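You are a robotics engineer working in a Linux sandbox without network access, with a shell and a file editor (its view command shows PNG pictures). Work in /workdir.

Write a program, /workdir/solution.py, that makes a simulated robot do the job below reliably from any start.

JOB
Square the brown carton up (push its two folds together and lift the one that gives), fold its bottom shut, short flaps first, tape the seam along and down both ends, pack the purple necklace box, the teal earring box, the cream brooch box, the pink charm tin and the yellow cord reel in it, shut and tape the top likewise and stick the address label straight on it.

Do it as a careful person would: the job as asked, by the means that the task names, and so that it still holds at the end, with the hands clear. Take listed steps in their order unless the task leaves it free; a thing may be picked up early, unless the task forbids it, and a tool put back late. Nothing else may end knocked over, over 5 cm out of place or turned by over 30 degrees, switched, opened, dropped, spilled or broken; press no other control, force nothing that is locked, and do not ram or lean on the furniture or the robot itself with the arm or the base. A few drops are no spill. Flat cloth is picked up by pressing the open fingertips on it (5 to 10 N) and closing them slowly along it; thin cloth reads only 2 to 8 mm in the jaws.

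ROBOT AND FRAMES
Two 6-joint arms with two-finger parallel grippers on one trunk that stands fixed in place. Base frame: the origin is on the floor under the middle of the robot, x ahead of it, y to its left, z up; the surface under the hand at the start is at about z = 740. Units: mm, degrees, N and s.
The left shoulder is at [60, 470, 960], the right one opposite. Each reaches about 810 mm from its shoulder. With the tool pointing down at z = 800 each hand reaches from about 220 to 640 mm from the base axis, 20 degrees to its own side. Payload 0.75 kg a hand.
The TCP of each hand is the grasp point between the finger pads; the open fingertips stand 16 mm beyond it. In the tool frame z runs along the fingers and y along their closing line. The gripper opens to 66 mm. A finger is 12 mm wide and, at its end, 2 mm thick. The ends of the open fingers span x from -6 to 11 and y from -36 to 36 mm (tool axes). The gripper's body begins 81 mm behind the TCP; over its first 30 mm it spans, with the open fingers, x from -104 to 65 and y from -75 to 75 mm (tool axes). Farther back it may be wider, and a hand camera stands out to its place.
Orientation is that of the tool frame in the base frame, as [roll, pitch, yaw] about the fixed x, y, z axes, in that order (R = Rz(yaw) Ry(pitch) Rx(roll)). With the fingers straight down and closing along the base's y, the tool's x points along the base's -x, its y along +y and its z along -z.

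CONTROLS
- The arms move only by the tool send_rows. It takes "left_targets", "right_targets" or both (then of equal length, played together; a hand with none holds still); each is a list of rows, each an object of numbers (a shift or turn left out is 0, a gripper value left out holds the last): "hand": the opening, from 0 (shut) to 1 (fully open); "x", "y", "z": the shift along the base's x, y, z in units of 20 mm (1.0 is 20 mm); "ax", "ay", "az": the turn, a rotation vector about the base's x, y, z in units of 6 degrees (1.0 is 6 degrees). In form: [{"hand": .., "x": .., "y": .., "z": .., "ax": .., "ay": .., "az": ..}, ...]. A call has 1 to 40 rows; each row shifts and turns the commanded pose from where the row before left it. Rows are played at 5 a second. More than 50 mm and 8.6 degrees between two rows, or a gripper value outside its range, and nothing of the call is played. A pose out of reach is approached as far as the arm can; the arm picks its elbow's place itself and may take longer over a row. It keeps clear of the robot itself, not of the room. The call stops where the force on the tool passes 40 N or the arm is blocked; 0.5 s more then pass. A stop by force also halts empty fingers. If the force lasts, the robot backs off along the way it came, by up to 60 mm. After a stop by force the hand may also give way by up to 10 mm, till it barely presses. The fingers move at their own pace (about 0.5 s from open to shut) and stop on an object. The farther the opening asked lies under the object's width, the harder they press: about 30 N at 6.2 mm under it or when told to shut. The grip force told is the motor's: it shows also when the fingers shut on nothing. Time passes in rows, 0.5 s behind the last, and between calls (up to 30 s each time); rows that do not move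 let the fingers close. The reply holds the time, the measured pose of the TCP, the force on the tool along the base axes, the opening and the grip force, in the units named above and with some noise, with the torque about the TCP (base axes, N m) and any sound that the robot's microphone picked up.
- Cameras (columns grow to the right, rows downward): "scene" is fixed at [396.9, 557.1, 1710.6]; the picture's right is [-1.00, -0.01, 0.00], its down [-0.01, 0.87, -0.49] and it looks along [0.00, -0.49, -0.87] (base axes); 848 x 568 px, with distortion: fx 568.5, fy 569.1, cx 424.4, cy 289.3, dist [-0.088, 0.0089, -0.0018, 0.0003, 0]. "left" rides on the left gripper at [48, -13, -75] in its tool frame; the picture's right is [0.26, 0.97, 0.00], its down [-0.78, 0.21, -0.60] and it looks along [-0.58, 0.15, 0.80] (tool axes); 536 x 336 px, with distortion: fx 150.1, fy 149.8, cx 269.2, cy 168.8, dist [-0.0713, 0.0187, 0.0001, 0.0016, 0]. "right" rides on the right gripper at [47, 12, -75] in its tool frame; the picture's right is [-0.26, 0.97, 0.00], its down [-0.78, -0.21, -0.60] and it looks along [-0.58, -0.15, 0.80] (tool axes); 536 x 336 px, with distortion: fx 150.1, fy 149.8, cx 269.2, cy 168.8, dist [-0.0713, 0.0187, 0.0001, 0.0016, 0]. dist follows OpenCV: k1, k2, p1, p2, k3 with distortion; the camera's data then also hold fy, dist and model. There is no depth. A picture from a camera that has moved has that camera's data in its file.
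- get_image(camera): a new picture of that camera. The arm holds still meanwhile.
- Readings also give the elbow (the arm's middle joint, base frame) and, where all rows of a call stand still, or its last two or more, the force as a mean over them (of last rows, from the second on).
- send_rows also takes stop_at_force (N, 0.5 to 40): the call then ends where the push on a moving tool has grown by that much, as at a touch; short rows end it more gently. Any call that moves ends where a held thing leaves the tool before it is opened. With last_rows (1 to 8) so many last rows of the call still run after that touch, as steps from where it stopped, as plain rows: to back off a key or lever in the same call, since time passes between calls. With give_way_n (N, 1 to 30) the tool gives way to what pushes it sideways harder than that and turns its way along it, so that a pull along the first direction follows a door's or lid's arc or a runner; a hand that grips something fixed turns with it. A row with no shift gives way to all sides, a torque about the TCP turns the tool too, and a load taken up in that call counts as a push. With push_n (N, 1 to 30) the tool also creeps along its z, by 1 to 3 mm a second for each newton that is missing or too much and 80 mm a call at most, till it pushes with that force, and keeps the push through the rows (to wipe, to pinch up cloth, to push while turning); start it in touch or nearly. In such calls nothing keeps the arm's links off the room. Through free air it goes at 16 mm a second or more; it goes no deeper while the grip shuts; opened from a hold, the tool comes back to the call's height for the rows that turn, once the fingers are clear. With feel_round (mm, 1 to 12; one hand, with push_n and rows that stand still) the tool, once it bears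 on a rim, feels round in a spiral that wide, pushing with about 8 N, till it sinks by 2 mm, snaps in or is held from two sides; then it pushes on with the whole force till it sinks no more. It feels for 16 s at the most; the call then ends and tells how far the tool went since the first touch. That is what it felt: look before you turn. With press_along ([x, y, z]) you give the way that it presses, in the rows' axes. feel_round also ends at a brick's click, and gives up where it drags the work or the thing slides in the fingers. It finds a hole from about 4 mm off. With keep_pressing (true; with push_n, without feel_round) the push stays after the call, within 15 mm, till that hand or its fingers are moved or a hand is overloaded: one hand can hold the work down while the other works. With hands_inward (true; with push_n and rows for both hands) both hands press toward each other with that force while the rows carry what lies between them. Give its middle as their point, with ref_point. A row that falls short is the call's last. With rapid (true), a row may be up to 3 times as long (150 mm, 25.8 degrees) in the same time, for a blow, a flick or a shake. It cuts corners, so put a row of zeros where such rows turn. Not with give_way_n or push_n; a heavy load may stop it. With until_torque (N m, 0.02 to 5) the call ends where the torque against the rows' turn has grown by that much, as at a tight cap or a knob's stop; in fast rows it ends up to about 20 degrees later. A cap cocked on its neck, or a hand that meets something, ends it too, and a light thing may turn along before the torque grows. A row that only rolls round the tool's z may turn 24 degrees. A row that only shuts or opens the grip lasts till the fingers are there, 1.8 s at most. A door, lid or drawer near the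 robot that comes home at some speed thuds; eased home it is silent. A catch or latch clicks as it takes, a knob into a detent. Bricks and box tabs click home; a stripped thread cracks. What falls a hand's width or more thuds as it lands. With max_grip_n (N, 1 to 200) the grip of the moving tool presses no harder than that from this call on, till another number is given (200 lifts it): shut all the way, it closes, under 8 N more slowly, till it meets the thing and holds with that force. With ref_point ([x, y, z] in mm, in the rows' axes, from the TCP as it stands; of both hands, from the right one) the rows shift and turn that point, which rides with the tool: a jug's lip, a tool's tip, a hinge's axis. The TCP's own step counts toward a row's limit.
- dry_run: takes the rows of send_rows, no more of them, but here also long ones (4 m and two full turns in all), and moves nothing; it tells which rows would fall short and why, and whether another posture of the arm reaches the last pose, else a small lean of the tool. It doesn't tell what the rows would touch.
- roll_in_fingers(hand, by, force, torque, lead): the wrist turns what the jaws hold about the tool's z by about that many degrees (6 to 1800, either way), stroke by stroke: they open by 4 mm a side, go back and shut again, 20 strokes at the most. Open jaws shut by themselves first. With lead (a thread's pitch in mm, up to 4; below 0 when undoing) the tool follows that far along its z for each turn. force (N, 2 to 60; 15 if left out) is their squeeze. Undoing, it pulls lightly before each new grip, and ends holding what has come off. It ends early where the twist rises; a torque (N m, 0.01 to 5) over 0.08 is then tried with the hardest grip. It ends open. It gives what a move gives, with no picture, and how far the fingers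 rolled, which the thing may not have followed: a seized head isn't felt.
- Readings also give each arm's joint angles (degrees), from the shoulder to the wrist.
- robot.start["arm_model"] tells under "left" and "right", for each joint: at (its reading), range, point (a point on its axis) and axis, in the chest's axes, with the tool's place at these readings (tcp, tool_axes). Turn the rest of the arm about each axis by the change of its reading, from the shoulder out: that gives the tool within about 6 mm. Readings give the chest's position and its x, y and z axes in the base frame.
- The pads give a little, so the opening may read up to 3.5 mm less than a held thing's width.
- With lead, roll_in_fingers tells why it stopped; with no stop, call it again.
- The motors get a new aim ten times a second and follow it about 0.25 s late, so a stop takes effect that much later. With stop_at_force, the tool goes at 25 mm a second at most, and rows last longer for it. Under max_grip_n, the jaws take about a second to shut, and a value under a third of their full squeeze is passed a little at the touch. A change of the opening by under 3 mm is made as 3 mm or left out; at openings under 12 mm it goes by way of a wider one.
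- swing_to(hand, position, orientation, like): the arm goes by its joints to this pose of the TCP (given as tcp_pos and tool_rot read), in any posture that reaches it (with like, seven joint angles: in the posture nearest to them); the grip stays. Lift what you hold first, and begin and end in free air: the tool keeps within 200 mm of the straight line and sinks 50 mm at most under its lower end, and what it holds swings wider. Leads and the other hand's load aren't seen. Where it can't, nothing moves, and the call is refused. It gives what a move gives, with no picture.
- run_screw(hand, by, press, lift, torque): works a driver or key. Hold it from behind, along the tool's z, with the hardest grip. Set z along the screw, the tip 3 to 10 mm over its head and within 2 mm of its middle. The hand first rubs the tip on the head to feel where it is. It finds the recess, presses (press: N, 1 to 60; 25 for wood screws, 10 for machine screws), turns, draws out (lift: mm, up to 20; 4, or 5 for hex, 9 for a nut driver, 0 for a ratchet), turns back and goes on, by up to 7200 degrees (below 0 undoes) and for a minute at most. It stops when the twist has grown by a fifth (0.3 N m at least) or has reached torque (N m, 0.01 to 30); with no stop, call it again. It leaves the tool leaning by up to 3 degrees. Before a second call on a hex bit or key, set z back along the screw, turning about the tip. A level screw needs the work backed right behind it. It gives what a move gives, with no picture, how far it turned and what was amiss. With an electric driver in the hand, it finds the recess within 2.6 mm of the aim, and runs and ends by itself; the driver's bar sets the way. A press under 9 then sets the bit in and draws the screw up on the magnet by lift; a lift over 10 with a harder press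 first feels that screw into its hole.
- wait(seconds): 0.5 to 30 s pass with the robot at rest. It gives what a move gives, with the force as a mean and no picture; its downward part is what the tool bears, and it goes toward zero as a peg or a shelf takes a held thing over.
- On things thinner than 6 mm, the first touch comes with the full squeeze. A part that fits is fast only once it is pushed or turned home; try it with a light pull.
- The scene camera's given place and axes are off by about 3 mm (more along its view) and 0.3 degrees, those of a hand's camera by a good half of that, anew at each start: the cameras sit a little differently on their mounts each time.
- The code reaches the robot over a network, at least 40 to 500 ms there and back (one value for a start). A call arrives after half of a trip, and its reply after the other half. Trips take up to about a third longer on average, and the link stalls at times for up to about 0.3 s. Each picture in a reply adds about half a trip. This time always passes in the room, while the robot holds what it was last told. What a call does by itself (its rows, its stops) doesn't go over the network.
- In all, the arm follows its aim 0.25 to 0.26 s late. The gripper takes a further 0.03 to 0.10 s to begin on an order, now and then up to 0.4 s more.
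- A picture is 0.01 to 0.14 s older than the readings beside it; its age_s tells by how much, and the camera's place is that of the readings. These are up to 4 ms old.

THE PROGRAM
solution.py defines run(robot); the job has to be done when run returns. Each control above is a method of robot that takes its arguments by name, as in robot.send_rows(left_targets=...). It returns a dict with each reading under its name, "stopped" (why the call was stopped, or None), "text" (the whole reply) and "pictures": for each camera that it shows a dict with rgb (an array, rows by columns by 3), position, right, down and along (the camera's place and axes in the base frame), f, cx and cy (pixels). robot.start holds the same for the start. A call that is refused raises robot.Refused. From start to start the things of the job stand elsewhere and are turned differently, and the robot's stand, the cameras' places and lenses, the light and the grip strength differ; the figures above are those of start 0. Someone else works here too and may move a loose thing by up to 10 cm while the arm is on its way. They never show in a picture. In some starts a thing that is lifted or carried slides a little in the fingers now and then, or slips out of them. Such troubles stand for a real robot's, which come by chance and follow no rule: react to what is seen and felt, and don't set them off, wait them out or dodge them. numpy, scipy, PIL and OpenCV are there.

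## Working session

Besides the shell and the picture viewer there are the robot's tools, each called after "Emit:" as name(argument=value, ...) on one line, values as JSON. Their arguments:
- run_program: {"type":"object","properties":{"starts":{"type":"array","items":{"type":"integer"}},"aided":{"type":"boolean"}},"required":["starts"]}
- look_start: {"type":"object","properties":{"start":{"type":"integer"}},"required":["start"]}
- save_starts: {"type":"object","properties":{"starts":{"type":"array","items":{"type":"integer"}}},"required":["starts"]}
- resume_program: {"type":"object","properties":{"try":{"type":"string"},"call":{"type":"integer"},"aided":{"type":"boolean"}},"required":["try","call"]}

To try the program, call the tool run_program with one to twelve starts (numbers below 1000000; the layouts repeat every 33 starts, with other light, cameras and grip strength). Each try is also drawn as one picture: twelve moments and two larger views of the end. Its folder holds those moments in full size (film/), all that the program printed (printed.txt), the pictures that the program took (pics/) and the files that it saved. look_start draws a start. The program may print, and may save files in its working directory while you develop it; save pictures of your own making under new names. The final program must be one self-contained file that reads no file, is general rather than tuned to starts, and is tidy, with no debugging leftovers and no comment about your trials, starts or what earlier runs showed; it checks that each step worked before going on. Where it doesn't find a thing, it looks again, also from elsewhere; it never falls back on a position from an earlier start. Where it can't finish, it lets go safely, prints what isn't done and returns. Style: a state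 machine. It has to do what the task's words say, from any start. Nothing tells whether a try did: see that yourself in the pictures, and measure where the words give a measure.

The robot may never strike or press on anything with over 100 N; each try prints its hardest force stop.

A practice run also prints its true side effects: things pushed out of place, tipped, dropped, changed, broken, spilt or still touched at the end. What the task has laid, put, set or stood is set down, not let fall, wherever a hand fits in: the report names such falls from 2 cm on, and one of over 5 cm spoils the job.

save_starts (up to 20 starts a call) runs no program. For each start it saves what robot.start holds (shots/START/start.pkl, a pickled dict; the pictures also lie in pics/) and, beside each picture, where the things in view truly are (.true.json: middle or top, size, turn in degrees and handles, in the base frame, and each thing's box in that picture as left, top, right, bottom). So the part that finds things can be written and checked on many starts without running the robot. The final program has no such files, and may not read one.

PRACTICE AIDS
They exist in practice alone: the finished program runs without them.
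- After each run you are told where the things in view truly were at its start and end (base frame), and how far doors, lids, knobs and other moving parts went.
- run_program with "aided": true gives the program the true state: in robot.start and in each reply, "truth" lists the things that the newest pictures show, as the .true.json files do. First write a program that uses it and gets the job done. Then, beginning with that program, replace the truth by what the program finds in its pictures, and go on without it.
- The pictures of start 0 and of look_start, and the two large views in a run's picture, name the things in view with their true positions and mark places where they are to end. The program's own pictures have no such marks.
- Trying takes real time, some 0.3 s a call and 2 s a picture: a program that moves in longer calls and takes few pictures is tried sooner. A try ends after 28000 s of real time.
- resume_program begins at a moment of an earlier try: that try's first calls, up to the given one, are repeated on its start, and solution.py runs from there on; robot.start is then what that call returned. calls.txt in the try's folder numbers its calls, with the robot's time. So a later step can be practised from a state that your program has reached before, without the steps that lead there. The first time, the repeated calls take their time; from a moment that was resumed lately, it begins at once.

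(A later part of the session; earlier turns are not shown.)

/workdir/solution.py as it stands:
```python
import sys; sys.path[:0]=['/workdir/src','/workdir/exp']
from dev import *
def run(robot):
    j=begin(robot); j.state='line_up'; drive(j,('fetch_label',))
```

```bash
cd /workdir; cat src/geom.py src/bodies.py src/arms.py
```

```text
import collections
import math
import re
import numpy as np
import cv2
from scipy.spatial.transform import Rotation

X, Y, Z = np.eye(3)


def vec(*a):
    return np.array(a, float)


def unit(v):
    v = np.asarray(v, float)
    return v / np.linalg.norm(v)


def sind(a):
    return math.sin(math.radians(a))


def cosd(a):
    return math.cos(math.radians(a))


def wrap(a, period=360.0):
    return (a + period / 2) % period - period / 2


def heading(v):
    return math.degrees(math.atan2(v[1], v[0]))


def from_rotvec(v):
    """Rotation matrix of a rotation vector given in degrees."""
    return cv2.Rodrigues(np.radians(np.asarray(v, float)))[0]


def to_rotvec(R):
    return np.degrees(Rotation.from_matrix(R).as_rotvec())


def rot(axis, deg):
    return from_rotvec(unit(axis) * deg)


def pose(p=(0, 0, 0), R=None):
    T = np.eye(4)
    T[:3, 3] = p
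    if R is not None:
        T[:3, :3] = R
    return T


def inv(T):
    return pose(-T[:3, :3].T @ T[:3, 3], T[:3, :3].T)


def apply(T, p):
    return np.asarray(p, float) @ T[:3, :3].T + T[:3, 3]


def shifted(T, d):
    return pose(T[:3, 3] + d, T[:3, :3])


def turn_about(point, axis, deg):
    """The motion that turns space about a line."""
    R = rot(axis, deg)
    point = np.asarray(point, float)
    return pose(point - R @ point, R)


def aim(z, x=None, y=None):
    """Tool axes with the fingers along z and the tool's x (or y) as near as can be to the one given."""
    z = unit(z)
    if y is None:
        y = unit(np.cross(z, x))
    else:
        y = unit(np.asarray(y, float) - z * np.dot(y, z))
    return np.column_stack([np.cross(y, z), y, z])


def leaning(toward, deg):
    """The way that fingers point when the hand above them leans so far to one side."""
    return -Z * cosd(deg) - unit(np.asarray(toward) * [1, 1, 0]) * sind(deg)


def place(local, p, R):
    """The pose with these axes that has one of its own points at p."""
    return pose(np.asarray(p, float) - R @ np.asarray(local, float), R)


def gap(A, B):
    """Distance and angle between two poses."""
    return np.linalg.norm(B[:3, 3] - A[:3, 3]), np.linalg.norm(to_rotvec(B[:3, :3] @ A[:3, :3].T))


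def blend(A, B, s):
    R = from_rotvec(s * to_rotvec(B[:3, :3] @ A[:3, :3].T)) @ A[:3, :3]
    return pose(A[:3, 3] + s * (B[:3, 3] - A[:3, 3]), R)


# ---------------------------------------------------------------- arm kinematics

SIDE = {"left": 1.0, "right": -1.0}
JOINT_LO = vec(-175, -104, 2, -175, -105, -175)
JOINT_HI = vec(175, 70, 178, 175, 126, 175)
UPPER, FORE, HAND = math.hypot(60, 300), 300.0, 200.0
UPPER_LEAN = math.degrees(math.atan2(60, 300))
TOOL_AT_ZERO = np.array([[0, 0, 1], [0, 1, 0], [-1, 0, 0]], float)


def shoulder(side):
    return vec(60, 470 * SIDE[side], 960)


def turns(axis, deg):
    """Rotation matrices about x, y or z (0, 1, 2) for an array of angles."""
    a = np.radians(deg)
    i, j = (axis + 1) % 3, (axis + 2) % 3
    R = np.zeros(np.shape(a) + (3, 3))
    R[..., axis, axis] = 1
    R[..., i, i] = R[..., j, j] = np.cos(a)
    R[..., j, i] = np.sin(a)
    R[..., i, j] = -R[..., j, i]
    return R


def forward(side, q):
    """Tool pose, elbow and wrist for six joint angles, or for many rows of them."""
    m = -SIDE[side]
    R = turns(2, m * q[..., 0]) @ turns(1, q[..., 1])
    elbow = shoulder(side) + R @ vec(60, 0, 300)
    R = R @ turns(1, q[..., 2] - 90)
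    wrist = elbow + FORE * R[..., 0]
    R = R @ turns(0, m * q[..., 3]) @ turns(1, q[..., 4]) @ turns(0, m * q[..., 5])
    T = np.zeros(q.shape[:-1] + (4, 4))
    T[..., :3, :3], T[..., :3, 3], T[..., 3, 3] = R @ TOOL_AT_ZERO, wrist + HAND * R[..., 0], 1
    return T, elbow, wrist


def inverse(side, T):
    """Joint angles for a tool pose, with the elbow up and the wrist bent forward; None if out of reach."""
    m = -SIDE[side]
    w = T[:3, 3] - HAND * T[:3, 2] - shoulder(side)
    d = np.linalg.norm(w)
    if not 60 < d < UPPER + FORE:
        return None
    yaw = heading(w)
    lift = math.degrees(math.acos((UPPER ** 2 + d * d - FORE ** 2) / (2 * UPPER * d)))
    inner = math.degrees(math.acos((UPPER ** 2 + FORE ** 2 - d * d) / (2 * UPPER * FORE)))
    q1 = 90 - math.degrees(math.asin(w[2] / d)) - lift - UPPER_LEAN
    q2 = 180 - inner + UPPER_LEAN
    M = (rot(Z, yaw) @ rot(Y, q1 + q2 - 90)).T @ T[:3, :3] @ TOOL_AT_ZERO.T
    b = math.degrees(math.acos(np.clip(M[0, 0], -1, 1)))
    a = math.degrees(math.atan2(M[1, 0], -M[2, 0]))
    c = math.degrees(math.atan2(M[0, 1], M[0, 2]))
    return vec(m * yaw, q1, q2, m * a, b, m * c)


def jacobian(side, q):
    """Tool twist (mm, degrees) for one degree of each joint."""
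    m = -SIDE[side]
    T, elbow, wrist = forward(side, q)
    pitch = rot(Z, m * q[0]) @ Y
    fore = unit(wrist - elbow)
    axes = [m * Z, pitch, pitch, m * fore, rot(fore, m * q[3]) @ pitch, m * T[:3, 2]]
    points = [shoulder(side), shoulder(side), elbow, wrist, wrist, wrist]
    return np.array([np.r_[np.radians(np.cross(a, T[:3, 3] - p)), a] for a, p in zip(axes, points)]).T
from geom import *

# ---------------------------------------------------------------- shapes

TABLE = 740.0
CARD, LENGTH, WIDTH, HEIGHT, FLAP = 3.5, 220.0, 150.0, 101.0, 76.5
WALLS = ("front", "left", "back", "right")
SHORT, LONG = ("left", "right"), ("front", "back")
BOTTOM, TOP = -1, 1
OPEN = 66.0
TIP = vec(0, 0, 16)


class Box:
    """A block, or a drum round its z axis: its middle and axes, and its size."""

    def __init__(self, T, size, name="", drum=False):
        self.T, self.half, self.name, self.drum = T, np.asarray(size, float) / 2, name, drum

    def moved(self, T, name=None):
        return Box(T @ self.T, 2 * self.half, self.name if name is None else name, self.drum)

    def distance(self, P):
        local = (P - self.T[:3, 3]) @ self.T[:3, :3]
        if self.drum:
            d = np.stack([np.hypot(local[..., 0], local[..., 1]), np.abs(local[..., 2])], -1) - self.half[1:]
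        else:
            d = np.abs(local) - self.half
        return np.sqrt((np.maximum(d, 0) ** 2).sum(-1)) + np.minimum(d.max(-1), 0)

    def frame(self, step=12.0):
        """Points along its edges."""
        if self.drum:
            a = np.linspace(0, 2 * np.pi, math.ceil(2 * np.pi * self.half[0] / step), endpoint=False)
            P = np.vstack([np.column_stack([np.cos(a), np.sin(a), np.full(len(a), z)]) for z in (-1, 0, 1)]) * self.half
        else:
            axes = [np.linspace(-h, h, math.ceil(2 * h / step) + 1) for h in self.half]
            P = np.stack(np.meshgrid(*axes), -1).reshape(-1, 3)
            P = P[(np.abs(P) > self.half - 1e-6).sum(1) >= 2]
        return apply(self.T, P)


def block(x, y, z, T=np.eye(4), name="", drum=False):
    """A box between limits along the axes of a frame."""
    limits = np.array([x, y, z], float)
    return Box(T @ pose(limits.mean(1)), limits[:, 1] - limits[:, 0], name, drum)


def beam(a, b, width):
    return Box(pose((a + b) / 2, aim(b - a, x=vec(0.1, 0.2, 1))), (width, width, np.linalg.norm(b - a)), drum=True)


class Thing:
    """A rigid thing: its pose, and its parts in its own frame."""

    def __init__(self, name, T, parts):
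        self.name, self.T, self.parts = name, T, parts

    def boxes(self):
        return [part.moved(self.T, self.name) for part in self.parts]


ROLLER, ROLLER_RADIUS = vec(141.5, -50, 0), 11.5
SHAPES = {
    "necklace box": [Box(np.eye(4), (125, 50, 28))],
    "earring box": [Box(np.eye(4), (52, 46, 32))],
    "brooch box": [Box(np.eye(4), (56, 50, 30))],
    "charm tin": [Box(np.eye(4), (48, 48, 35), drum=True)],
    "cord reel": [Box(np.eye(4), (46, 46, 36), drum=True)],
    "board": [Box(np.eye(4), (190, 300, 11))],
    "gun": [block((-153, -22), (-28, -6), (-15, 15)), block((-14.5, 91.5), (-44, 62), (-25, 29), drum=True),
            block((129.5, 153.5), (-62, -38), (-28, 28), drum=True), block((85, 140), (-52, -22), (-29, 27)),
            block((-30, 90), (-45, 20), (-29, -25))],
    "feeder": [block((-33, 85), (-60, 60), (-75, 0))],
    "label": [Box(np.eye(4), (114, 76, 0.2))],
}
GOODS = tuple(SHAPES)[:5]


class Carton:
    """The carton: x runs along it to the left wall, y to the back wall and z to its top."""

    name = "carton"

    def __init__(self, T, corner=2.0, flaps=None):
        self.T, self.corner = T, corner
        self.flaps = dict(flaps or {(end, wall): 0.0 for end in (BOTTOM, TOP) for wall in WALLS})

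    def copy(self, T=None, corner=None):
        return Carton(self.T if T is None else T, self.corner if corner is None else corner, self.flaps)

    @staticmethod
    def span(wall):
        return (LENGTH, HEIGHT) if wall in LONG else (WIDTH, HEIGHT - 2 * CARD)

    def wall(self, wall):
        """The middle of a wall: y points out of the carton and z to its top."""
        across = vec(-cosd(self.corner), sind(self.corner), 0)
        sign = 1 if wall in ("left", "back") else -1
        out, middle = (Y, across * WIDTH / 2) if wall in LONG else (np.cross(across, Z), X * LENGTH / 2)
        return self.T @ pose(sign * (middle + out * CARD / 2), aim(Z, y=sign * out))

    def facing(self, way, among=WALLS):
        """The wall whose outside looks most nearly that way."""
        return max(among, key=lambda wall: self.wall(wall)[:3, 1] @ way)

    def flap(self, end, wall, angle=None):
        """The middle of a flap's crease: y points out of its outer face and z to its free edge."""
        angle = self.flaps[end, wall] if angle is None else angle
        return self.wall(wall) @ pose(end * Z * self.span(wall)[1] / 2, aim(end * Z, y=Y) @ rot(X, angle))

    def boxes(self):
        out = [Box(self.wall(w), (self.span(w)[0], CARD, self.span(w)[1]), f"carton {w} wall") for w in WALLS]
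        return out + [Box(self.flap(e, w) @ pose(Z * FLAP / 2), (self.span(w)[0] - 2 * CARD, CARD, FLAP),
                          f"carton {w} {'top' if e == TOP else 'bottom'} flap") for e, w in self.flaps]


FINGER_SLICES = [[z] + [np.interp(z, (-72, -36, 16), size) for size in ((-27, -27, -4), (23, 23, 9), (5, 3, 0), (26, 24, 2))]
                 for z in (16, 10, 3, -4, -12, -22, -36, -48, -60, -72)]
FINGER = np.array([[x, y, z] for z, x0, x1, y0, y1 in FINGER_SLICES for x in (x0, x1) for y in (y0, y1)])
PALM = [block((-35, 25), (-75, 75), (-108, -72)), block((40, 60), (-23, 23), (-88, -65)),
        block((-40, 28), (-32, 32), (-165, -108)), block((-25, 25), (-35, 35), (-222, -165)),
        block((-21, 21), (-22, 22), (-33, 0), pose((-82.5, 0, -102), rot(Y, 25))), block((-75, -35), (-22, 22), (-140, -105))]
PALM_POINTS = np.vstack([box.frame(16) for box in PALM])


def fingers(opening):
    return np.vstack([(FINGER + [0, opening / 2, 0]) * [1, s, 1] for s in (1, -1)])


def finger_boxes(opening):
    return [block((x0, x1), sorted((s * opening / 2, s * (opening / 2 + thick))), z)
            for s in (1, -1) for x0, x1, thick, z in ((-27, 23, 25, (-72, -20)), (-17, 17, 14, (-20, 0)), (-9, 12, 7, (0, 16)))]
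from bodies import *

# ---------------------------------------------------------------- arms

FRICTION = vec(0.15, 0.42, 0.05, 0.15, 0.22, 0.2)      # degrees by which a moving joint trails its aim
LOAD_FRICTION = vec(0, 0.09, 0.13, 0, 0, 0)            # and per N m of its load
SAG = vec(0, 0.16, 0.12, 0.45, 0.3, 0)                 # degrees per N m of gravity
GIVE = vec(0.355, 0.16, 0.12, 0.55, 0.3, 3.0)           # degrees per N m that the tool puts on its work


class Trouble(Exception):
    """A step did not work."""


def gravity(side, q):
    """Rough torque (N m) that the arm's own weight puts on each joint."""
    T, elbow, wrist = forward(side, q)
    axes = jacobian(side, q)[3:].T
    s = shoulder(side)
    masses = [((s + elbow) / 2, 0.8, 1), ((elbow + wrist) / 2, 0.9, 2), (wrist + T[:3, 2] * 90 - T[:3, 0] * 15, 0.9, 5)]
    return np.array([sum(axes[j] @ np.cross((c - p) / 1000, -9.81 * m * Z) for c, m, last in masses if j <= last)
                     for j, p in enumerate([s, s, elbow, wrist, wrist, wrist])])


class Arm:
    """One arm: turns true poses of the tool into commands, and its readings into true poses."""

    def __init__(self, side, reply):
        self.side = side
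        self.offsets = np.zeros(6)
        self.mount = np.eye(4)
        self.read(reply)
        self.opening = OPEN
        self.drift = np.zeros(6)
        self.push = np.zeros(3)
        self.command = forward(side, self.q - SAG * gravity(side, self.q))[0]
        self.aimed = self.q.copy()
        self.lost = False
        self.load, self.hold, self.weight = None, None, 0.0

    def read(self, reply):
        s = self.side
        self.raw = pose(reply[s + "_tcp_pos"], Rotation.from_euler("xyz", reply[s + "_tool_rot"], degrees=True).as_matrix())
        self.q = np.delete(np.array(reply[s + "_joint angles"], float), 2)
        self.force = np.array(reply.get(s + "_mean force", reply[s + "_force"]), float)
        self.torque = np.array(reply[s + "_torque"], float)
        self.jaws = reply[s + "_finger_gap"]
        self.squeeze = reply[s + "_gripper_force"]

    def true(self, q):
        return forward(self.side, q + self.offsets)[0] @ self.mount

    @property
    def at(self):
        """Where the tool truly is."""
        return self.true(self.q) @ inv(forward(self.side, self.q)[0]) @ self.raw

    @property
    def goal(self):
        """Where the tool was last sent."""
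        return self.true(self.aimed)

    def solve(self, T):
        """Joint readings that put the tool at a true pose; None if it is out of reach."""
        q = inverse(self.side, T @ inv(self.mount))
        if q is None:
            return None
        q -= self.offsets
        return q if np.all(q > JOINT_LO + [1, 1, 12, 1, 1, 1]) and np.all(q < JOINT_HI - 1.5) else None

    def plan(self, run, lag=1.0):
        """Commands for a run of joint readings and pushes, with friction and sag allowed for."""
        out, last, drift = [], self.aimed, self.drift
        for q, push in run:
            drift = np.clip(drift + (q - last) / 0.2, -1, 1)
            g = gravity(self.side, q)
            lead = lag * drift * (FRICTION + LOAD_FRICTION * np.abs(g)) - SAG * g
            lead += GIVE * np.degrees((push + self.weight * Z) @ jacobian(self.side, q)[:3]) / 1000
            out.append((forward(self.side, q + lead)[0], q, drift, push))
            last = q
        return out

    def halted(self, way, reason):
        """A touch leaves the command on its way, as far as the tool got; other stops make it the measured pose."""
        if "measured one" in reason:
            self.command = self.raw.copy()
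        else:
            fine = [blend(A, B, s) for A, B in zip(way, way[1:]) for s in np.linspace(0, 1, 8)]
            lead = way[0][:3, 3] - forward(self.side, self.aimed)[0][:3, 3]
            ahead = unit(way[-1][:3, 3] - way[0][:3, 3] + 1e-9)
            here = shifted(self.raw, lead - ahead * (lead @ ahead))
            self.command = min(fine, key=lambda T: np.dot(gap(T, here), (1, 0.5)))
        self.aimed = self.q.copy()
        self.push = np.zeros(3)
        self.lost = True

    def resync(self):
        """In free air, what the tool is off its aim tells how far the robot's command has strayed."""
        aimed = forward(self.side, self.aimed)[0]
        self.command = pose(self.command[:3, 3] + self.raw[:3, 3] - aimed[:3, 3],
                            self.command[:3, :3] @ aimed[:3, :3].T @ self.raw[:3, :3])
        self.aimed = self.q.copy()
        self.lost = False


class Hands:
    """Moves one or both arms along true poses."""

    def __init__(self, robot):
        self.robot = robot
        self.reply = robot.start
        self.arm = {side: Arm(side, robot.start) for side in SIDE}
        self.heard = collections.Counter()

    def call(self, name, **arguments):
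        reply = getattr(self.robot, name)(**arguments)
        if "t" in reply:
            self.reply = reply
            for arm in self.arm.values():
                arm.read(reply)
            self.heard.update(re.findall(r"\w+", " ".join(re.findall(r"heard: (.*)", reply["text"]))))
        return reply

    def play(self, joints, jaws, lag=1.0, **options):
        """Plays runs of joint readings. Gives the reason if the robot stopped."""
        plans = {s: self.arm[s].plan(run, lag) for s, run in joints.items()}
        steps = {s: [] for s in plans}
        last = {s: self.arm[s].command for s in plans}
        for i in range(len(next(iter(plans.values())))):
            n = max(max(d / 48, a / 8.4) for d, a in (gap(last[s], plans[s][i][0]) for s in plans))
            n = max(1, math.ceil(n))
            for s in plans:
                steps[s] += [(blend(last[s], plans[s][i][0], (k + 1) / n),) + plans[s][i][1:] for k in range(n)]
                last[s] = plans[s][i][0]
        for s, opening in jaws.items():
            self.arm[s].opening = opening
        count = len(next(iter(steps.values())))
        size = math.ceil(count / math.ceil(count / 40))
        for i in range(0, count, size):
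            ways = {s: [self.arm[s].command] + [step[0] for step in steps[s][i:i + size]] for s in steps}
            rows = {s + "_targets": [self.row(A, B, jaws.get(s)) for A, B in zip(w, w[1:])] for s, w in ways.items()}
            reply = self.call("send_rows", **rows, **options)
            for s in steps:
                arm = self.arm[s]
                if reply["stopped"]:
                    arm.halted(ways[s], reply["stopped"])
                else:
                    arm.command, arm.aimed, arm.drift, arm.push = steps[s][i:i + size][-1]
                    arm.lost |= "push_n" in options or "give_way_n" in options
            if reply["stopped"]:
                return reply["stopped"]
        return None

    @staticmethod
    def row(A, B, opening):
        shift = (B[:3, 3] - A[:3, 3]) / 20
        turn = to_rotvec(B[:3, :3] @ A[:3, :3].T) / 6
        row = dict(zip(("x", "y", "z", "ax", "ay", "az"), (round(float(v), 5) for v in (*shift, *turn))))
        if opening is not None:
            row["hand"] = float(np.clip(opening / OPEN, 0, 1))
        return row

    def move(self, left=None, right=None, step=25.0, turn=7.0, jaws=None, rest=1, push=None, least=1, **options):
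        """Takes the tools straight through true poses, at so many mm and degrees a row."""
        jaws = jaws or {}
        ways = {s: w if isinstance(w, list) else [w] for s, w in (("left", left), ("right", right)) if w is not None}
        here = {s: self.arm[s].goal for s in SIDE if s in {*ways, *jaws, *(push or ())}}
        joints = {s: [self.arm[s].aimed] for s in here}
        for i in range(max([len(w) for w in ways.values()], default=0)):
            there = {s: ways[s][min(i, len(ways[s]) - 1)] if s in ways else here[s] for s in here}
            n = max(least, math.ceil(max(max(d / step, a / turn) for d, a in (gap(here[s], there[s]) for s in here)) - 1e-6))
            for s in here:
                for k in range(n):
                    T = blend(here[s], there[s], (k + 1) / n)
                    q = self.arm[s].solve(T)
                    if q is None:
                        raise Trouble(f"the {s} hand cannot reach {np.round(T[:3, 3])}")
                    joints[s].append(q)
            here = there
        runs = {}
        for s, run in joints.items():
            before = self.arm[s].push
            after = np.asarray((push or {}).get(s, before), float)
            run = run[1:] or run * least
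            run = [(q, before + (after - before) * (k + 1) / len(run)) for k, q in enumerate(run)]
            runs[s] = run + run[-1:] * rest
        return self.play(runs, jaws, **options)

    def spread(self, routes, step):
        """Rows of joint readings, as many for each arm, that lead along routes."""
        runs = {s: [self.arm[s].aimed] for s in routes}
        for s, route in routes.items():
            for q in route:
                last = runs[s][-1]
                n = math.ceil(max(gap(forward(s, last)[0], forward(s, q)[0])[0], np.abs(q - last).max() * 5.5) / step)
                runs[s] += list(np.linspace(last, q, n + 1)[1:]) + [q]
        count = max(map(len, runs.values()))
        return {s: (run + run[-1:] * count)[1:count] for s, run in runs.items()}

    def glide(self, runs, jaws):
        return self.play({s: [(q, np.zeros(3)) for q in run] for s, run in runs.items()}, jaws)

    def grip(self, left=None, right=None, rest=3, **options):
        jaws = {s: v for s, v in (("left", left), ("right", right)) if v is not None}
        return self.move(jaws=jaws, rest=rest, **options)

    def free(self, left=None, right=None, within=2.5, **options):
        """A move through free air that ends on the pose."""
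        ways = {s: w if isinstance(w, list) else [w] for s, w in (("left", left), ("right", right)) if w is not None}
        for attempt in range(3):
            stopped = self.move(**ways, **options)
            if stopped:
                return stopped
            ways = {s: w[-1:] for s, w in ways.items() if gap(self.arm[s].at, w[-1])[0] > within or self.arm[s].lost}
            if not ways or attempt == 2:
                return None
            for s in ways:
                self.arm[s].resync()

    def touch(self, way, most, left=None, right=None, **options):
        """From these poses the hands feel their way on, by so many mm at most. Tells whether all met something."""
        starts = {s: T for s, T in (("left", left), ("right", right)) if T is not None}
        self.move(**starts, step=6, **options)
        trail = {s: (self.arm[s].goal[:3, 3] - self.arm[s].at[:3, 3]) @ way for s in starts}
        for depth in np.arange(3, most + 1, 3):
            self.move(**{s: shifted(starts[s], way * depth) for s in trail}, rest=1)
            trail = {s: min(before, behind) for s, before in trail.items()
                     if (behind := (self.arm[s].goal[:3, 3] - self.arm[s].at[:3, 3]) @ way) < min(before, 1.5) + 3.5}
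            if not trail:
                return True
        return False
```

```bash
cd /workdir; cat src/room.py src/ways.py src/dev.py src/mock.py
```

```text
from arms import *

# ---------------------------------------------------------------- room

FURNITURE = [block((235, 1000), (-700, 540), (600, TABLE), name="table"),
             block((-500, 180), (-600, 600), (600, 833), name="platform"),
             block((0, 1000), (-1000, -700), (600, 1800), name="wall"),
             block((660, 1000), (-330, 250), (600, 790), name="easel"),
             block((0, 400), (-330, 250), (-100, 0), pose((665, 0, TABLE), rot(Y, -50)), "easel")]
LEVER = vec(8, 7, 6, 2.5, 3.5, 1.5)        # about how many mm of the hand's way one degree of each joint makes
ROAMING = np.array([[-110, -70, 25, -165, 10, -168], [110, 68, 165, 165, 118, 168]], float)
REACH = 590.0


def other(side):
    return "left" if side == "right" else "right"


def body(arm, q=None):
    """An arm with what it holds, as boxes."""
    q = arm.aimed if q is None else q
    _, elbow, wrist = forward(arm.side, q + arm.offsets)
    parts = PALM + finger_boxes(arm.opening) + [part.moved(arm.hold) for part in (arm.load.parts if arm.load else ())]
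    T = arm.true(q)
    return [part.moved(T, "hand") for part in parts] + [beam(shoulder(arm.side), elbow, 100), beam(elbow, wrist, 70)]


def off_line(P, a, b):
    """How far points (rows, points, 3) lie from one line piece for each row."""
    a, d = a[:, None], (b - a)[:, None]
    s = np.clip(((P - a) * d).sum(-1) / (d * d).sum(-1), 0, 1)
    return np.linalg.norm(P - a - s[..., None] * d, axis=-1).min(1)


class Room:
    """What stands where, and how the arms get past it."""

    def __init__(self, arms):
        self.arm = arms
        self.things = {}

    def boxes(self, but=()):
        held = [arm.load for arm in self.arm.values()]
        out = FURNITURE + [box for thing in self.things.values() if not any(thing is load for load in held) for box in thing.boxes()]
        return [box for box in out if not any(word in box.name for word in but)]

    def clearance(self, side, Q, boxes, opening=None, most=60.0):
        """For rows of joint readings, how near the arm comes to some boxes, and the hand to its own arm."""
        arm = self.arm[side]
        T, elbow, wrist = forward(side, np.atleast_2d(Q) + arm.offsets)
        T = T @ arm.mount
        local = [fingers(arm.opening if opening is None else opening), PALM_POINTS]
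        local = np.vstack(local + [apply(arm.hold, part.frame()) for part in (arm.load.parts if arm.load else ())])
        P = local @ T[:, :3, :3].transpose(0, 2, 1) + T[:, None, :3, 3]
        middle = P.mean(1)
        radius = np.linalg.norm(local - local.mean(0), axis=1).max()
        limbs = np.concatenate([np.linspace(elbow, wrist, 9, axis=1), np.linspace(shoulder(side), elbow, 7, axis=1)[:, 3:]], 1)
        outer = P[:, local[:, 2] > -150]
        base = np.tile(shoulder(side), (len(T), 1))
        out = np.minimum.reduce([np.full(len(T), most), 2 * (off_line(outer, elbow, wrist) - 25),
                                 off_line(outer, base, elbow) - 50, off_line(P, base, base - Z * 120) - 75])
        for box in boxes:
            near = box.distance(middle) < radius + out
            if near.any():
                out[near] = np.minimum(out[near], box.distance(P[near]).min(1))
            out = np.minimum(out, box.distance(limbs).min(1) - 40)
        return out

    def ease(self, side, Q):
        """How far, in about mm, joint readings are from the ends of the arm's range."""
        Q = np.atleast_2d(Q)
        reach = np.linalg.norm(forward(side, Q + self.arm[side].offsets)[2] - shoulder(side), axis=1)
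        return min((REACH - reach.max()) / 2, (JOINT_HI - 3 - Q).min(), (Q - JOINT_LO - 3).min(), Q[:, 4].min() - 8)

    def rate(self, ways, but=(), opening=None, boxes=None):
        """The least room that one or both hands have along lists of poses; very low if they cannot follow them."""
        runs = {side: [self.arm[side].solve(T) for T in way] for side, way in ways.items()}
        if any(q is None for run in runs.values() for q in run):
            return -1000.0
        runs = {side: np.array(run) for side, run in runs.items()}
        if any(np.abs(np.diff(run, axis=0)).max(initial=0) > 150 for run in runs.values()):
            return -500.0
        boxes = self.boxes(but) if boxes is None else boxes
        least = min(min(self.ease(side, run), self.clearance(side, run, boxes, opening).min()) for side, run in runs.items())
        if len(runs) == 2:
            for left, right in zip(runs["left"], runs["right"]):
                least = min(least, self.clearance("left", left, body(self.arm["right"], right), opening)[0] / 2)
        return least

    def ways_out(self, side, q):
        """Joint readings a little way back, up and to the arm's own side."""
        arm = self.arm[side]
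        T = arm.true(q)
        ways = (-T[:3, 2], Z, unit(Z - T[:3, 2] + 1e-6), unit(Z + Y * SIDE[side]), Y * SIDE[side])
        out = [arm.solve(shifted(T, way * by)) for way in ways for by in (40, 90)]
        return [far for far in out if far is not None and np.abs(far - q).max() < 60]

    def route(self, side, goal, boxes):
        """Joint readings that lead to a goal past some boxes, as wide of them as can be."""
        for margin, attempts in ((22, 150), (15, 400), (8, 800)):
            if path := self.search(side, goal, boxes, float(margin), attempts):
                return path
        raise Trouble(f"the {side} arm finds no clear way")

    def search(self, side, goal, boxes, margin, attempts):
        start = self.arm[side].aimed
        ends = np.array([start, goal])
        room = self.clearance(side, ends, boxes) - 2

        def clear(a, b):
            Q = np.linspace(a, b, 2 + int(np.linalg.norm((b - a) * LEVER) / 16))
            need = np.minimum(margin, (room + 0.12 * np.linalg.norm((Q[:, None] - ends) * LEVER, axis=2)).min(1))
            return all(np.all(self.clearance(side, Q[k::4], boxes, most=margin) >= need[k::4]) for k in (1, 3, 0, 2) if k < len(Q))

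        if clear(start, goal):
            return [goal]
        rng = np.random.default_rng(1)
        trees = [[[q]] + [[q, out] for out in self.ways_out(side, q) if clear(q, out)] for q in ends]
        for attempt in range(attempts):
            grown, met = trees[attempt % 2], trees[1 - attempt % 2]
            spread = 100 + min(2 * attempt, 300)
            middle = start + rng.random() * (goal - start) if rng.random() < 0.6 else grown[rng.integers(len(grown))][-1]
            aimed = middle + rng.normal(size=6) * spread / LEVER / 1.5 - vec(0, 8, 0, 0, 0, 0)
            aimed = np.clip(aimed, *ROAMING)
            branch = min(grown, key=lambda path: np.linalg.norm((path[-1] - aimed) * LEVER))
            q = branch[-1] + (aimed - branch[-1]) * min(1, rng.choice((220, 120, 50)) / (np.linalg.norm((aimed - branch[-1]) * LEVER) + 1e-6))
            if self.ease(side, q) < 0 or not clear(branch[-1], q):
                continue
            grown.append(branch + [q])
            link = min(met, key=lambda path: np.linalg.norm((path[-1] - q) * LEVER))
            if clear(q, link[-1]):
                path = grown[-1] + link[::-1]
                return self.shorten(path[::-1] if attempt % 2 else path, clear)[1:]
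        return None

    @staticmethod
    def shorten(path, clear):
        out, i = path[:1], 0
        while i < len(path) - 1:
            i = next(k for k in range(len(path) - 1, i, -1) if k == i + 1 or clear(path[i], path[k]))
            out.append(path[i])
        for share in (0.5, 0.5, 0.3):
            for k in range(1, len(out) - 1):
                q = out[k] + share * ((out[k - 1] + out[k + 1]) / 2 - out[k])
                if clear(out[k - 1], q) and clear(q, out[k + 1]):
                    out[k] = q
        return out

    def space(self, boxes, but=()):
        """How near some boxes come to the loose things in the room."""
        P = np.vstack([box.frame() for box in boxes])
        return min(box.distance(P).min() for box in self.boxes(("table",) + tuple(but)))


class Mover(Hands):
    """Hands that know the room."""

    def __init__(self, robot):
        super().__init__(robot)
        self.room = Room(self.arm)

    def travel(self, left=None, right=None, jaws=None, but=(), step=45.0):
        """Takes one or both hands through free air to a pose."""
        goals = {side: self.arm[side].solve(T) for side, T in (("left", left), ("right", right)) if T is not None}
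        if any(q is None for q in goals.values()):
            raise Trouble("a hand cannot reach its place")
        for side, opening in (jaws or {}).items():
            self.arm[side].opening = opening
        room, boxes = self.room, self.room.boxes(but)
        for attempt in range(3):
            order = sorted(goals, key=lambda s: -room.clearance(s, goals[s], body(self.arm[other(s)]))[0])
            routes, at = {}, {side: arm.aimed for side, arm in self.arm.items()}
            for side in order:
                routes[side] = room.route(side, goals[side], boxes + body(self.arm[other(side)], at[other(side)]))
                at[side] = goals[side]
            runs = self.spread(routes, step)
            together = len(runs) == 2 and all(room.clearance("left", a, body(self.arm["right"], b))[0] > 45
                                              for a, b in zip(runs["left"], runs["right"]))
            batches = [runs] if together else [self.spread({side: routes[side]}, step) for side in order]
            if not any(self.glide(batch, {s: o for s, o in (jaws or {}).items() if s in batch}) for batch in batches):
                break
        else:
            raise Trouble("an arm is stopped on its way")
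        for side in goals:
            if self.arm[side].lost or gap(self.arm[side].at, self.arm[side].goal)[0] > 12:
                T = self.arm[side].goal
                self.arm[side].resync()
                self.free(**{side: T})
from room import *

# ---------------------------------------------------------------- ways of the hands

EDGE = vec(9, 0, 16)            # the edge of the fingertips that hooks under a fold
UPSIDE_DOWN, UPRIGHT = TABLE + HEIGHT / 2 + FLAP - 1, TABLE + HEIGHT / 2 + CARD / 2


def level(v):
    return unit(np.asarray(v) * [1, 1, 0])


def fingertips(p, R):
    return place(TIP, p, R)


def backed(T, by):
    return T @ pose(-Z * by)


def lying(crease, along, corner, roll):
    """The open tube on the crease between its front and right walls, with the front wall raised by roll."""
    x = along * cosd(roll) + Z * sind(roll)
    R = np.column_stack([x, np.cross(np.cross(along, Z), x), np.cross(along, Z)])
    return Carton(pose(crease + R @ (vec(LENGTH - WIDTH * cosd(corner), WIDTH * sind(corner), 0) / 2), R), corner)


def even_roll(corner):
    """The roll at which both folds of a lying tube are level."""
    return math.degrees(math.atan2(WIDTH * sind(corner), LENGTH + WIDTH * cosd(corner)))


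def folds(carton):
    half = vec(LENGTH + WIDTH * cosd(carton.corner), -WIDTH * sind(carton.corner), 0) / 2
    return {side: apply(carton.T, half * SIDE[side]) for side in SIDE}


def hooks(carton, leans, slack, heights=None):
    """Both hands with their fingertips under the folds of a lying tube."""
    along = np.cross(Z, level(carton.T[:3, 2]))
    out = {}
    for (side, p), lean in zip(folds(carton).items(), leans):
        way = along * SIDE[side]
        p = p + way * slack / 2
        p[2] = p[2] if heights is None else heights[side]
        out[side] = place(EDGE, p, aim(leaning(way, lean), x=-way))
    return out


def standing(place, seam, up):
    """The pose of the carton that stands on the table with one end up and its seam at this heading."""
    return pose((*place[:2], UPRIGHT if up == TOP else UPSIDE_DOWN), rot(Z, seam) @ np.diag([1, up, up]))


def seam_frame(carton):
    """The middle of the standing carton's upper face, with x along the seam and away from the robot."""
    x = level(carton.T[:3, 0]) * (1 if carton.T[0, 0] > 0 else -1)
    return pose(carton.T[:3, 3] + Z * (HEIGHT + CARD) / 2, rot(Z, heading(x)))


def upper(carton):
    return TOP if carton.T[2, 2] > 0 else BOTTOM


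def on_flap(carton, wall, angle, radius, R, out=3.0, aside=0.0):
    """Fingertips on the outer face of an upper flap that stands at this angle."""
    return fingertips(apply(carton.flap(upper(carton), wall, angle), (aside, out, radius)), R)


def tumble(carton, goal):
    """The carton on its way to a goal, a little above the table, and at last set down."""
    path = [carton.copy(blend(carton.T, goal, s)) for s in [*np.linspace(0, 1, 7), 1]]
    lows = [min(box.frame(300)[:, 2].min() for box in step.boxes()) for step in path]
    return [step.copy(shifted(step.T, Z * (TABLE + clear - low))) for step, low, clear in zip(path, lows, [12] * 7 + [-2])]


def clasp(carton, tilt=4.0):
    """Both hands with the ends of their fingers on the long walls. These hold only if they stand nearly square on them."""
    out = {}
    for side, roll, lean in (("left", 0, 4), ("right", 10, tilt)):
        wall = carton.wall(carton.facing(Y * SIDE[side], LONG))
        R = aim(-level(wall[:3, 1]), x=-Z) @ rot(Z, roll) @ rot(Y, lean)
        out[side] = place((-4, 0, 16), apply(wall, Y * CARD / 2) + Z * 15, R)
    return out


def withdrawn(poses, by):
    return {side: backed(T, by) for side, T in poses.items()}


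def squeezing(poses, force):
    """Pushes of both hands toward each other."""
    way = unit(poses["right"][:3, 3] - poses["left"][:3, 3])
    return {side: way * SIDE[side] * force for side in SIDE}


def carried(poses, carton, path):
    """The poses of hands that hold the carton on its way."""
    return [{side: step.T @ inv(carton.T) @ T for side, T in poses.items()} for step in path]


def gun_pose(seam, along, height, slant):
    """The tape gun with its roller over the seam; at a slant of 180 it hangs straight down."""
    x = Z * cosd(slant) + X * sind(slant)
    return seam @ place(ROLLER, (along, 0, height), np.column_stack([x, np.cross(-Y, x), -Y]))


def together(poses):
    """Turns a list of poses for both hands into a list for each hand."""
    return {side: [both[side] for both in poses] for side in poses[0]}


def ends(ways, index):
    return {side: way[index] for side, way in ways.items()}


def lifted(poses, by):
    return {side: shifted(T, Z * by) for side, T in poses.items()}


def best(choices, rate, enough=15.0):
    """The first choice that leaves enough room, or else the one that leaves most."""
    top, winner = -1e9, None
    for choice in choices:
        room = rate(choice)
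        if room > top:
            top, winner = room, choice
        if room >= enough:
            break
    return winner, top
"""Development helpers: resumable state, truth, printing."""
import pickle, os, time, json, sys, traceback
from job import *
from scipy.optimize import least_squares
np.set_printoptions(precision=1, suppress=True, linewidth=200, legacy='1.25')
CAL = {0: dict(left=([-0.5,-0.4,0.4,2.0,-0.6,0.8],[-2.2,-0.4,1.5,-0.6,-0.3,-2.2]), right=([-1.1,0,0.1,3.2,-1.2,0.5],[3.7,1.9,-1.5,-0.3,-0.8,1.2]))}
NAMES = {'purple necklace box':'necklace box','teal earring box':'earring box','cream brooch box':'brooch box','pink charm tin':'charm tin','yellow cord reel':'cord reel','grey project board':'board','red tape gun':'gun','address label':'label'}
fm = lambda v, m='%.0f': ','.join(m % x for x in np.ravel(v))
def key(r):
    return '/workdir/states/%s_%s_%s.pkl' % (r['t'], '_'.join(map(str, r['left_tcp_pos'])), '_'.join(map(str, r['right_tcp_pos'])))
def nearest(r):
    want = np.array([r['t'], *r['left_tcp_pos'], *r['right_tcp_pos']]); c = []
    for f in os.listdir('/workdir/states'):
        d = np.abs(np.array(f[:-4].split('_'), float) - want)
        if d[0] < 0.35 and d[1:].max() < 1.2: c.append((round(d[0], 1) + (d[1:].max() > 0.55), -os.path.getmtime('/workdir/states/' + f), f))
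    return '/workdir/states/' + min(c)[2]
def txt(a):
    if isinstance(a, dict): return '{' + ' '.join(f'{str(k)[:1]}:{txt(v)}' for k, v in a.items()) + '}'
    if isinstance(a, np.ndarray): return fm(a, '%.1f')
    if isinstance(a, float): return '%.1f' % a
    return str(a)
class Bot(Mover):
    n = 0
    def __getstate__(s): return {k: v for k, v in s.__dict__.items() if k not in ('robot', 'reply')}
    def call(s, name, **kw):
        s.n += 1
        if not hasattr(s, 'heard'): s.heard = collections.Counter()
        r = super().call(name, **kw)
        for l in r['text'].split('\n'):
            if 'heard' in l and 'rip' not in l: print(f'    [{s.n}]', l)
        return r
    def play(s, *a, **kw):
        r = super().play(*a, **kw)
        if r: print(f'    [{s.n}] STOP', r[:400 if 'FULL' in os.environ else 90])
        return r
    def show(s, tag='', hands='lr'):
        out = f'  [{s.n}] {tag}'
        for h in SIDE:
            if h[0] not in hands: continue
            a = s.arm[h]; T = a.at; G = a.goal
            out += f' | {h[0].upper()} p={fm(T[:3,3])} e={fm(T[:3,3]-G[:3,3])} r={fm(to_rotvec(T[:3,:3]@G[:3,:3].T))} F={fm(a.force)} j={a.jaws:.0f}'
        print(out)
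def gun_true(t, prior):
    c = np.array(t['centre']); h = np.array(t['handles'][0]) - c
    def res(v):
        R = from_rotvec(v) @ prior[:3, :3]
        return np.r_[R @ vec(-93.2, -17, 0) - h, np.degrees(np.arccos(np.clip(R[2, 2], -1, 1))) - t['tilt'], wrap(heading(R[:, 0]) - t['yaw']) * np.hypot(*R[:2, 0]), v * 0.05]
    return pose(c, from_rotvec(least_squares(res, vec(.1, .1, .1)).x) @ prior[:3, :3])
def carton_true(truth, guess=None):
    if guess is None:
        t = truth['brown carton']; A = rot(Z, t['yaw'] + 180) @ X; guess = Carton(pose(t['centre'], np.column_stack([A, Z, np.cross(A, Z)])))
    c = guess.copy(); T0 = c.T; obs = []
    for k, t in truth.items():
        if not k.startswith('brown carton') or 'inside' in k: continue
        w = k.split()[2:]
        if not w: obs.append(('wall', 'front', t))
        elif w[1] == 'wall':
            obs.append(('wall', w[0], t)); c.corner = t['now'] if w[0] != 'back' else 180 - t['now']
        else:
            e = TOP if w[1] == 'top' else BOTTOM; c.flaps[e, w[0]] = t['now']; obs.append((e, w[0], t))
    if not obs: return c
    def res(v):
        c.T = pose(T0[:3, 3] + v[:3], from_rotvec(v[3:]) @ T0[:3, :3]); r = [v * 0.003]
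        for e, w, t in obs:
            if e == 'wall': r.append(c.wall(w)[:3, 3] - t['centre'])
            else:
                F = c.flap(e, w); r += [F[:3, 3] - t['pivot'], apply(F, Z * FLAP / 2) - t['centre'], 60 * np.cross(F[:3, 0], t['axis'])]
        return np.concatenate(r)
    s = least_squares(res, np.ones(6) * 0.01); r = res(s.x); c.err = np.abs(r[6:]).max()
    return c
def ctxt(c): return f'c={fm(c.T[:3,3])} x={fm(c.T[:3,0],"%.2f")} z={fm(c.T[:3,2],"%.2f")} th={c.corner:.1f} B={fm([c.flaps[BOTTOM,w] for w in WALLS])} T={fm([c.flaps[TOP,w] for w in WALLS])}'
def true_things(truth):
    out = {}
    for k, t in truth.items():
        if k not in NAMES: continue
        n = NAMES[k]; out[n] = Thing(n, pose(t['centre'], rot(Z, t['yaw'] + 90 * (n == 'label'))), SHAPES[n]); out[n].tilt = t.get('tilt', 0)
        if n == 'label': out['feeder'] = Thing('feeder', out[n].T, SHAPES['feeder'])
    return out
class TrueEyes:
    def __init__(s, hands): s.hands = hands; s.things = hands.room.things; s.truth = {}
    def look(s, cams=('scene',), name=None):
        s.truth = {}
        for cam in cams:
            r = s.hands.call('get_image', camera=cam); p = r['pictures'][cam]
            s.truth.update({t['name']: t for t in r.get('truth', [])})
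            nm = f'{s.hands.n:04d}{cam[0]}' + ('_' + str(name) if name else '')
            cv2.imwrite(nm + '.png', p['rgb'][..., ::-1])
            pickle.dump(dict(pic=p, truth=r.get('truth'), arm=s.hands.arm, things=s.things), open(nm + '.pkl', 'wb'))
        return s.truth
    def survey(s):
        t = s.look(('scene', 'left', 'right')); s.things.update(true_things(t)); s.things['carton'] = carton_true(t)
    def carton(s, cams=('scene',), name=None, keep=True):
        was = s.things['carton']; c = carton_true(s.look(cams, name), was); d = gap(was.T, c.T)
        if keep: s.things['carton'] = c
        print(f'    [{s.hands.n}] {name or ""}', ctxt(c), 'off %.0f/%.0f' % d)
        return c
    def thing(s, name):
        t = true_things(s.look(('scene', 'left', 'right')))
        if name in t: s.things[name].T = t[name].T
        return s.things[name]
    def held(s, side, cams=None, name=None, keep=True):
        arm = s.hands.arm[side]; t = s.look(cams or ('scene', side), name); was = arm.at @ arm.hold
        if arm.load.name == 'gun':
            if 'red tape gun' not in t: print('    no gun'); return
            G = gun_true(t['red tape gun'], was); d = inv(was) @ G; S = seam_frame(s.things['carton']); L = inv(S) @ G
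            print(f'    [{s.hands.n}] {name or ""} gun off', fm(to_rotvec(d[:3, :3])), fm(d[:3, 3]), 'roller', fm(apply(L, ROLLER)), 'slant %.0f' % (np.degrees(np.arctan2(L[0, 0], L[2, 0])) % 360), 'axis', fm(L[[0, 2], 2] * 57.3), 'j=%.0f' % arm.jaws)
            if keep: arm.hold = inv(arm.at) @ G
def note(s, *a): print(f'    [{s.hands.n}]', *map(txt, a))
Job.note = note
def mark(job):
    """makes a moment that can be resumed"""
    job.hands.move(jaws={'left': job.arm['left'].opening}, rest=0)
    pickle.dump(job, open(key(job.hands.reply), 'wb'))
    print(f'[{job.hands.n}] t={job.hands.reply["t"]:.0f} {job.state}')
def begin(robot, cal=0):
    if robot.start['t'] > 0:
        job = pickle.load(open(nearest(robot.start), 'rb')); job.hands.robot = robot; job.hands.reply = robot.start
        return job
    hands = Bot(robot)
    for h, (o, m) in CAL[cal].items():
        hands.arm[h].offsets = np.array(o, float); hands.arm[h].mount = pose(m[:3], from_rotvec(m[3:]))
    return Job(hands, TrueEyes(hands))
def drive(job, until=()):
    try:
        while job.state and job.state not in until:
            job.state = getattr(job, job.state)(); mark(job)
    except Exception:
        print(traceback.format_exc()[-700:]); return False
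    return True
CAMS = dict(left=([48, -13, -75], [[0.26, 0.97, 0], [-0.78, 0.21, -0.6], [-0.58, 0.15, 0.8]]), right=([47, 12, -75], [[-0.26, 0.97, 0], [-0.78, -0.21, -0.6], [-0.58, -0.15, 0.8]]))
def camera_pose(h, p, target, up=Z, low=22):
    """tool pose with the camera at p, the target `low` degrees above the picture's middle"""
    u, _, vt = np.linalg.svd(np.column_stack(CAMS[h][1])); C = u @ vt @ rot(X, low)
    a = unit(target - p); d = unit(-up + a * (up @ a)); W = np.column_stack([np.cross(d, a), d, a])
    return place(CAMS[h][0], p, W @ C.T)
"""A kinematic stand-in for the robot, to check reach and clearance offline."""
from dev import *
class MockHands(Mover):
    n = 0; rows = 0
    def __init__(s, start):
        s.robot = None; s.reply = dict(start, text=''); s.arm = {side: Arm(side, start) for side in SIDE}; s.room = Room(s.arm); s.worst = {}; s.heard = collections.Counter()
    def play(s, joints, jaws, lag=1.0, **o):
        for side, v in jaws.items(): s.arm[side].opening = v
        s.n += 1; s.rows += len(next(iter(joints.values()))) + 3
        for side, run in joints.items():
            a = s.arm[side]; Q = np.array([q for q, p in run])
            s.keep('ease ' + side[0], s.room.ease(side, Q))
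            s.keep('jump ' + side[0], 40 - np.abs(np.diff(np.vstack([a.aimed, Q]), axis=0)).max())
            names = {}
            for b in s.room.boxes(('carton', 'table')): names.setdefault(b.name, []).append(b)
            s.keep('self ' + side[0], s.room.clearance(side, Q, []).min())
            for n, bs in names.items(): s.keep(n + ' ' + side[0], s.room.clearance(side, Q, bs, most=20).min() if s.room.clearance(side, Q, [], most=20).min() >= 20 else 99)
            o = other(side); Qo = [q for q, p in joints[o]] if o in joints else [s.arm[o].aimed] * len(Q)
            s.keep('arms', min(s.room.clearance(side, Q[i], body(s.arm[o], Qo[i]))[0] for i in range(0, len(Q), 2)))
        for side, run in joints.items():
            a = s.arm[side]; a.aimed = run[-1][0].copy(); a.q = a.aimed.copy(); a.raw = forward(side, a.q)[0]; a.push = run[-1][1]
            a.jaws = a.opening; a.lost = False
        s.heard.update(rip=3, snap=1)
    def touch(s, way, most, left=None, right=None, **o): return s.move(left=left, right=right) or True
    def keep(s, k, v): s.worst[k] = min(s.worst.get(k, 99), v)
    def show(s, *a, **k): pass
class MockEyes:
    def __init__(s, hands, truth): s.hands = hands; s.things = hands.room.things; s.truth = truth
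    def survey(s): s.things.update(true_things(s.truth)); s.things['carton'] = carton_true(s.truth)
    def carton(s, *a, **k): return s.things['carton']
    def thing(s, name): return s.things[name]
    def held(s, *a, **k): pass
def layout(n):
    out = {}
    f = f'/workdir/layouts/{n}.json'
    if os.path.exists(f): return json.load(open(f))
    for cam in ('scene', 'left', 'right'):
        for t in json.load(open(f'/workdir/shots/{n}/pics/000_{cam}.true.json'))['things']: out[t['name']] = t
    out.setdefault('red tape gun', dict(centre=[440, -305, 769], yaw=0))
    return out
def mock(n, until=(), verbose=True, limit=8):
    hands = MockHands(pickle.load(open(f'/workdir/shots/{n}/start.pkl', 'rb'))); job = Job(hands, MockEyes(hands, layout(n))); job.note = lambda *a: None
    hands.room.things.update(true_things(layout(n)))
    while job.state and job.state not in until:
        hands.worst = {}; st = job.state; t = time.time(); r0 = hands.rows
        try: job.state = getattr(job, st)()
        except Trouble as e: print(n, st, 'TROUBLE', e); break
        bad = {k: round(v) for k, v in hands.worst.items() if v < (limit if k[:4] != 'ease' else 2)}
        if verbose or bad: print(n, st, bad, '%.1fs cpu, %.0f s' % (time.time() - t, (hands.rows - r0) / 5) if verbose else '')
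    return job
if __name__ == '__main__':
    for n in eval(sys.argv[1]): mock(n, sys.argv[2].split(',') if len(sys.argv) > 2 else (), len(sys.argv) > 3)
```

```bash
cd /workdir; ls exp runs/084_start0 | head -150; ls runs/050_start0; cat runs/050_start0/printed.txt | tail -40; cat runs/050_start0/solution.py 2>/dev/null
```

```text
exp:
__pycache__
a4.py
a5.py
a6.py
a7.py
a8.py
a9.py
b1.py
c1.py
c2.py
e1.py
e2.py
e3.py
e4.py
e5.py
e6.py
f1.py
hid.pkl
k1.py
k2.py
l1.py
p1.py
p2.py
press.py
t1.py
t2.py
tp.py

runs/084_start0:
0324s.pkl
0324s.png
0327s.pkl
0327s.png
0328l.pkl
0328l.png
0329r.pkl
0329r.png
0340s.pkl
0340s.png
0341r.pkl
0341r.png
0347s.pkl
0347s.png
0350s.pkl
0350s.png
0351r.pkl
0351r.png
0354s.pkl
0354s.png
0357s.pkl
0357s.png
0359s.pkl
0359s.png
0360r.pkl
0360r.png
0371s.pkl
0371s.png
0372r.pkl
0372r.png
0379s.pkl
0379s.png
0380r.pkl
0380r.png
0384s.pkl
0384s.png
0386s.pkl
0386s.png
0393s.pkl
0393s.png
0394r.pkl
0394r.png
0402s.pkl
0402s.png
0403l.pkl
0403l.png
0404r.pkl
0404r.png
calls.txt
film
film.png
pics
printed.txt
solution.py
calls.txt
film
film.png
grip_r.pkl
grip_r.png
grip_s.pkl
grip_s.png
in_r.pkl
in_r.png
in_s.pkl
in_s.png
p1_r.pkl
p1_r.png
p1_s.pkl
p1_s.png
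p2_r.pkl
p2_r.png
p2_s.pkl
p2_s.png
p3_r.pkl
p3_r.png
p3_s.pkl
p3_s.png
pics
pre_r.pkl
pre_r.png
pre_s.pkl
pre_s.png
printed.txt
s_s.pkl
s_s.png
solution.py
    s c=488,14,746 x=-0.04,1.00,0.00 z=1.00,0.04,0.00 th=2.0 B=0,0,0,0 T=0,0,0,0 err=0.4
1 [  45.4   22.1  146.   -90.    60.9 -104.8] [  51.8   18.3  146.4  -81.8   62.8 -108.6]
-1 [ 45.3  22.6 143.4 -87.2  62.   71.9] [ 51.5  18.9 143.8 -79.7  64.2  68.5]
[15] pre | R p=330,-399,823 e=1,-0,-0 r=-0,0,0 F=-2,-2,-10 j=30
     {'centre': [405.0, -452.0, 815.0], 'size': [76.0, 114.0, 0.0], 'yaw': -93.0, 'tilt': 0, 'foot_top_z': [814.0, 816.0]} [431.0, -453.0, 777.0]
[18] in | R p=356,-420,822 e=1,3,-1 r=0,0,0 F=2,3,-10 j=30
     {'centre': [405.0, -452.0, 815.0], 'size': [76.0, 114.0, 0.0], 'yaw': -93.0, 'tilt': 0, 'foot_top_z': [814.0, 816.0]} [431.0, -453.0, 777.0]
[21] grip | R p=357,-420,829 e=2,2,6 r=1,-1,-1 F=-8,4,5 j=3
     {'centre': [405.0, -452.0, 821.0], 'size': [76.0, 114.0, 0.0], 'yaw': -93.0, 'tilt': 0, 'foot_top_z': [815.0, 827.0]} [431.0, -453.0, 777.0]
[24] p1 | R p=338,-421,838 e=3,1,-0 r=0,-0,-0 F=6,5,-12 j=0
     {'centre': [387.0, -451.0, 826.0], 'size': [76.0, 114.0, 0.0], 'yaw': -90.0, 'tilt': 7, 'foot_top_z': [814.0, 838.0]} [431.0, -453.0, 777.0]
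[27] p2 | R p=325,-413,882 e=0,-0,-1 r=0,0,0 F=2,-2,-11 j=0
     {'centre': [370.0, -442.0, 849.0], 'size': [76.0, 114.0, 0.0], 'yaw': -98.0, 'tilt': 31, 'foot_top_z': [815.0, 882.0]} [431.0, -453.0, 777.0]
[30] p3 | R p=386,-302,943 e=1,0,0 r=0,0,0 F=-5,-10,1 j=0
     {'centre': [425.0, -325.0, 899.0], 'size': [76.0, 114.0, 0.0], 'yaw': -102.0, 'tilt': 46, 'foot_top_z': [854.0, 944.0]} [431.0, -453.0, 777.0]
import sys; sys.path.insert(0,'/workdir/src')
from dev import *
def lab(b,n,cams=('scene','right')):
    see(b,n,cams,quiet=1); t=b.truth.get('address label'); f=b.truth.get('label feeder')
    b.show(n,'r'); print('    ',t and {k:v for k,v in t.items() if k not in('name','box')}, f and f['centre'])
def run(robot):
    b=Bot(robot); see(b,'s'); F=pose((405,-452,815),rot(Z,-3))
    for hd,tilt in ((-40,30),):
        z=rot(Z,hd)@vec(cosd(tilt),0,-sind(tilt))
        for sx in (1,-1):
            R=F[:3,:3]@aim(z,x=sx*np.cross(Z,z)); T=tip(apply(F,(-41,18,0)),R); print(sx,b.R.solve(T),b.R.solve(shifted(T,-R[:,2]*30)))
    R=F[:3,:3]@aim(z,x=np.cross(Z,z)); T=tip(apply(F,(-41,18,0)),R)
    pre=shifted(T,-unit(R[:,2]*[1,1,0])*35)
    b.glide(right=[shifted(pre,Z*130),shifted(pre,Z*40)],jaws=dict(right=30)); b.free(right=pre,step=10); lab(b,'pre')
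    b.move(right=T,step=6); lab(b,'in')
    b.grip(right=0,rest=5); lab(b,'grip')
    b.move(right=shifted(T,vec(-20,0,15)),step=4); lab(b,'p1')
    b.move(right=shifted(T,vec(-30,10,60)),step=6); lab(b,'p2')
    b.move(right=shifted(T,vec(30,120,120)),step=10); lab(b,'p3')
```

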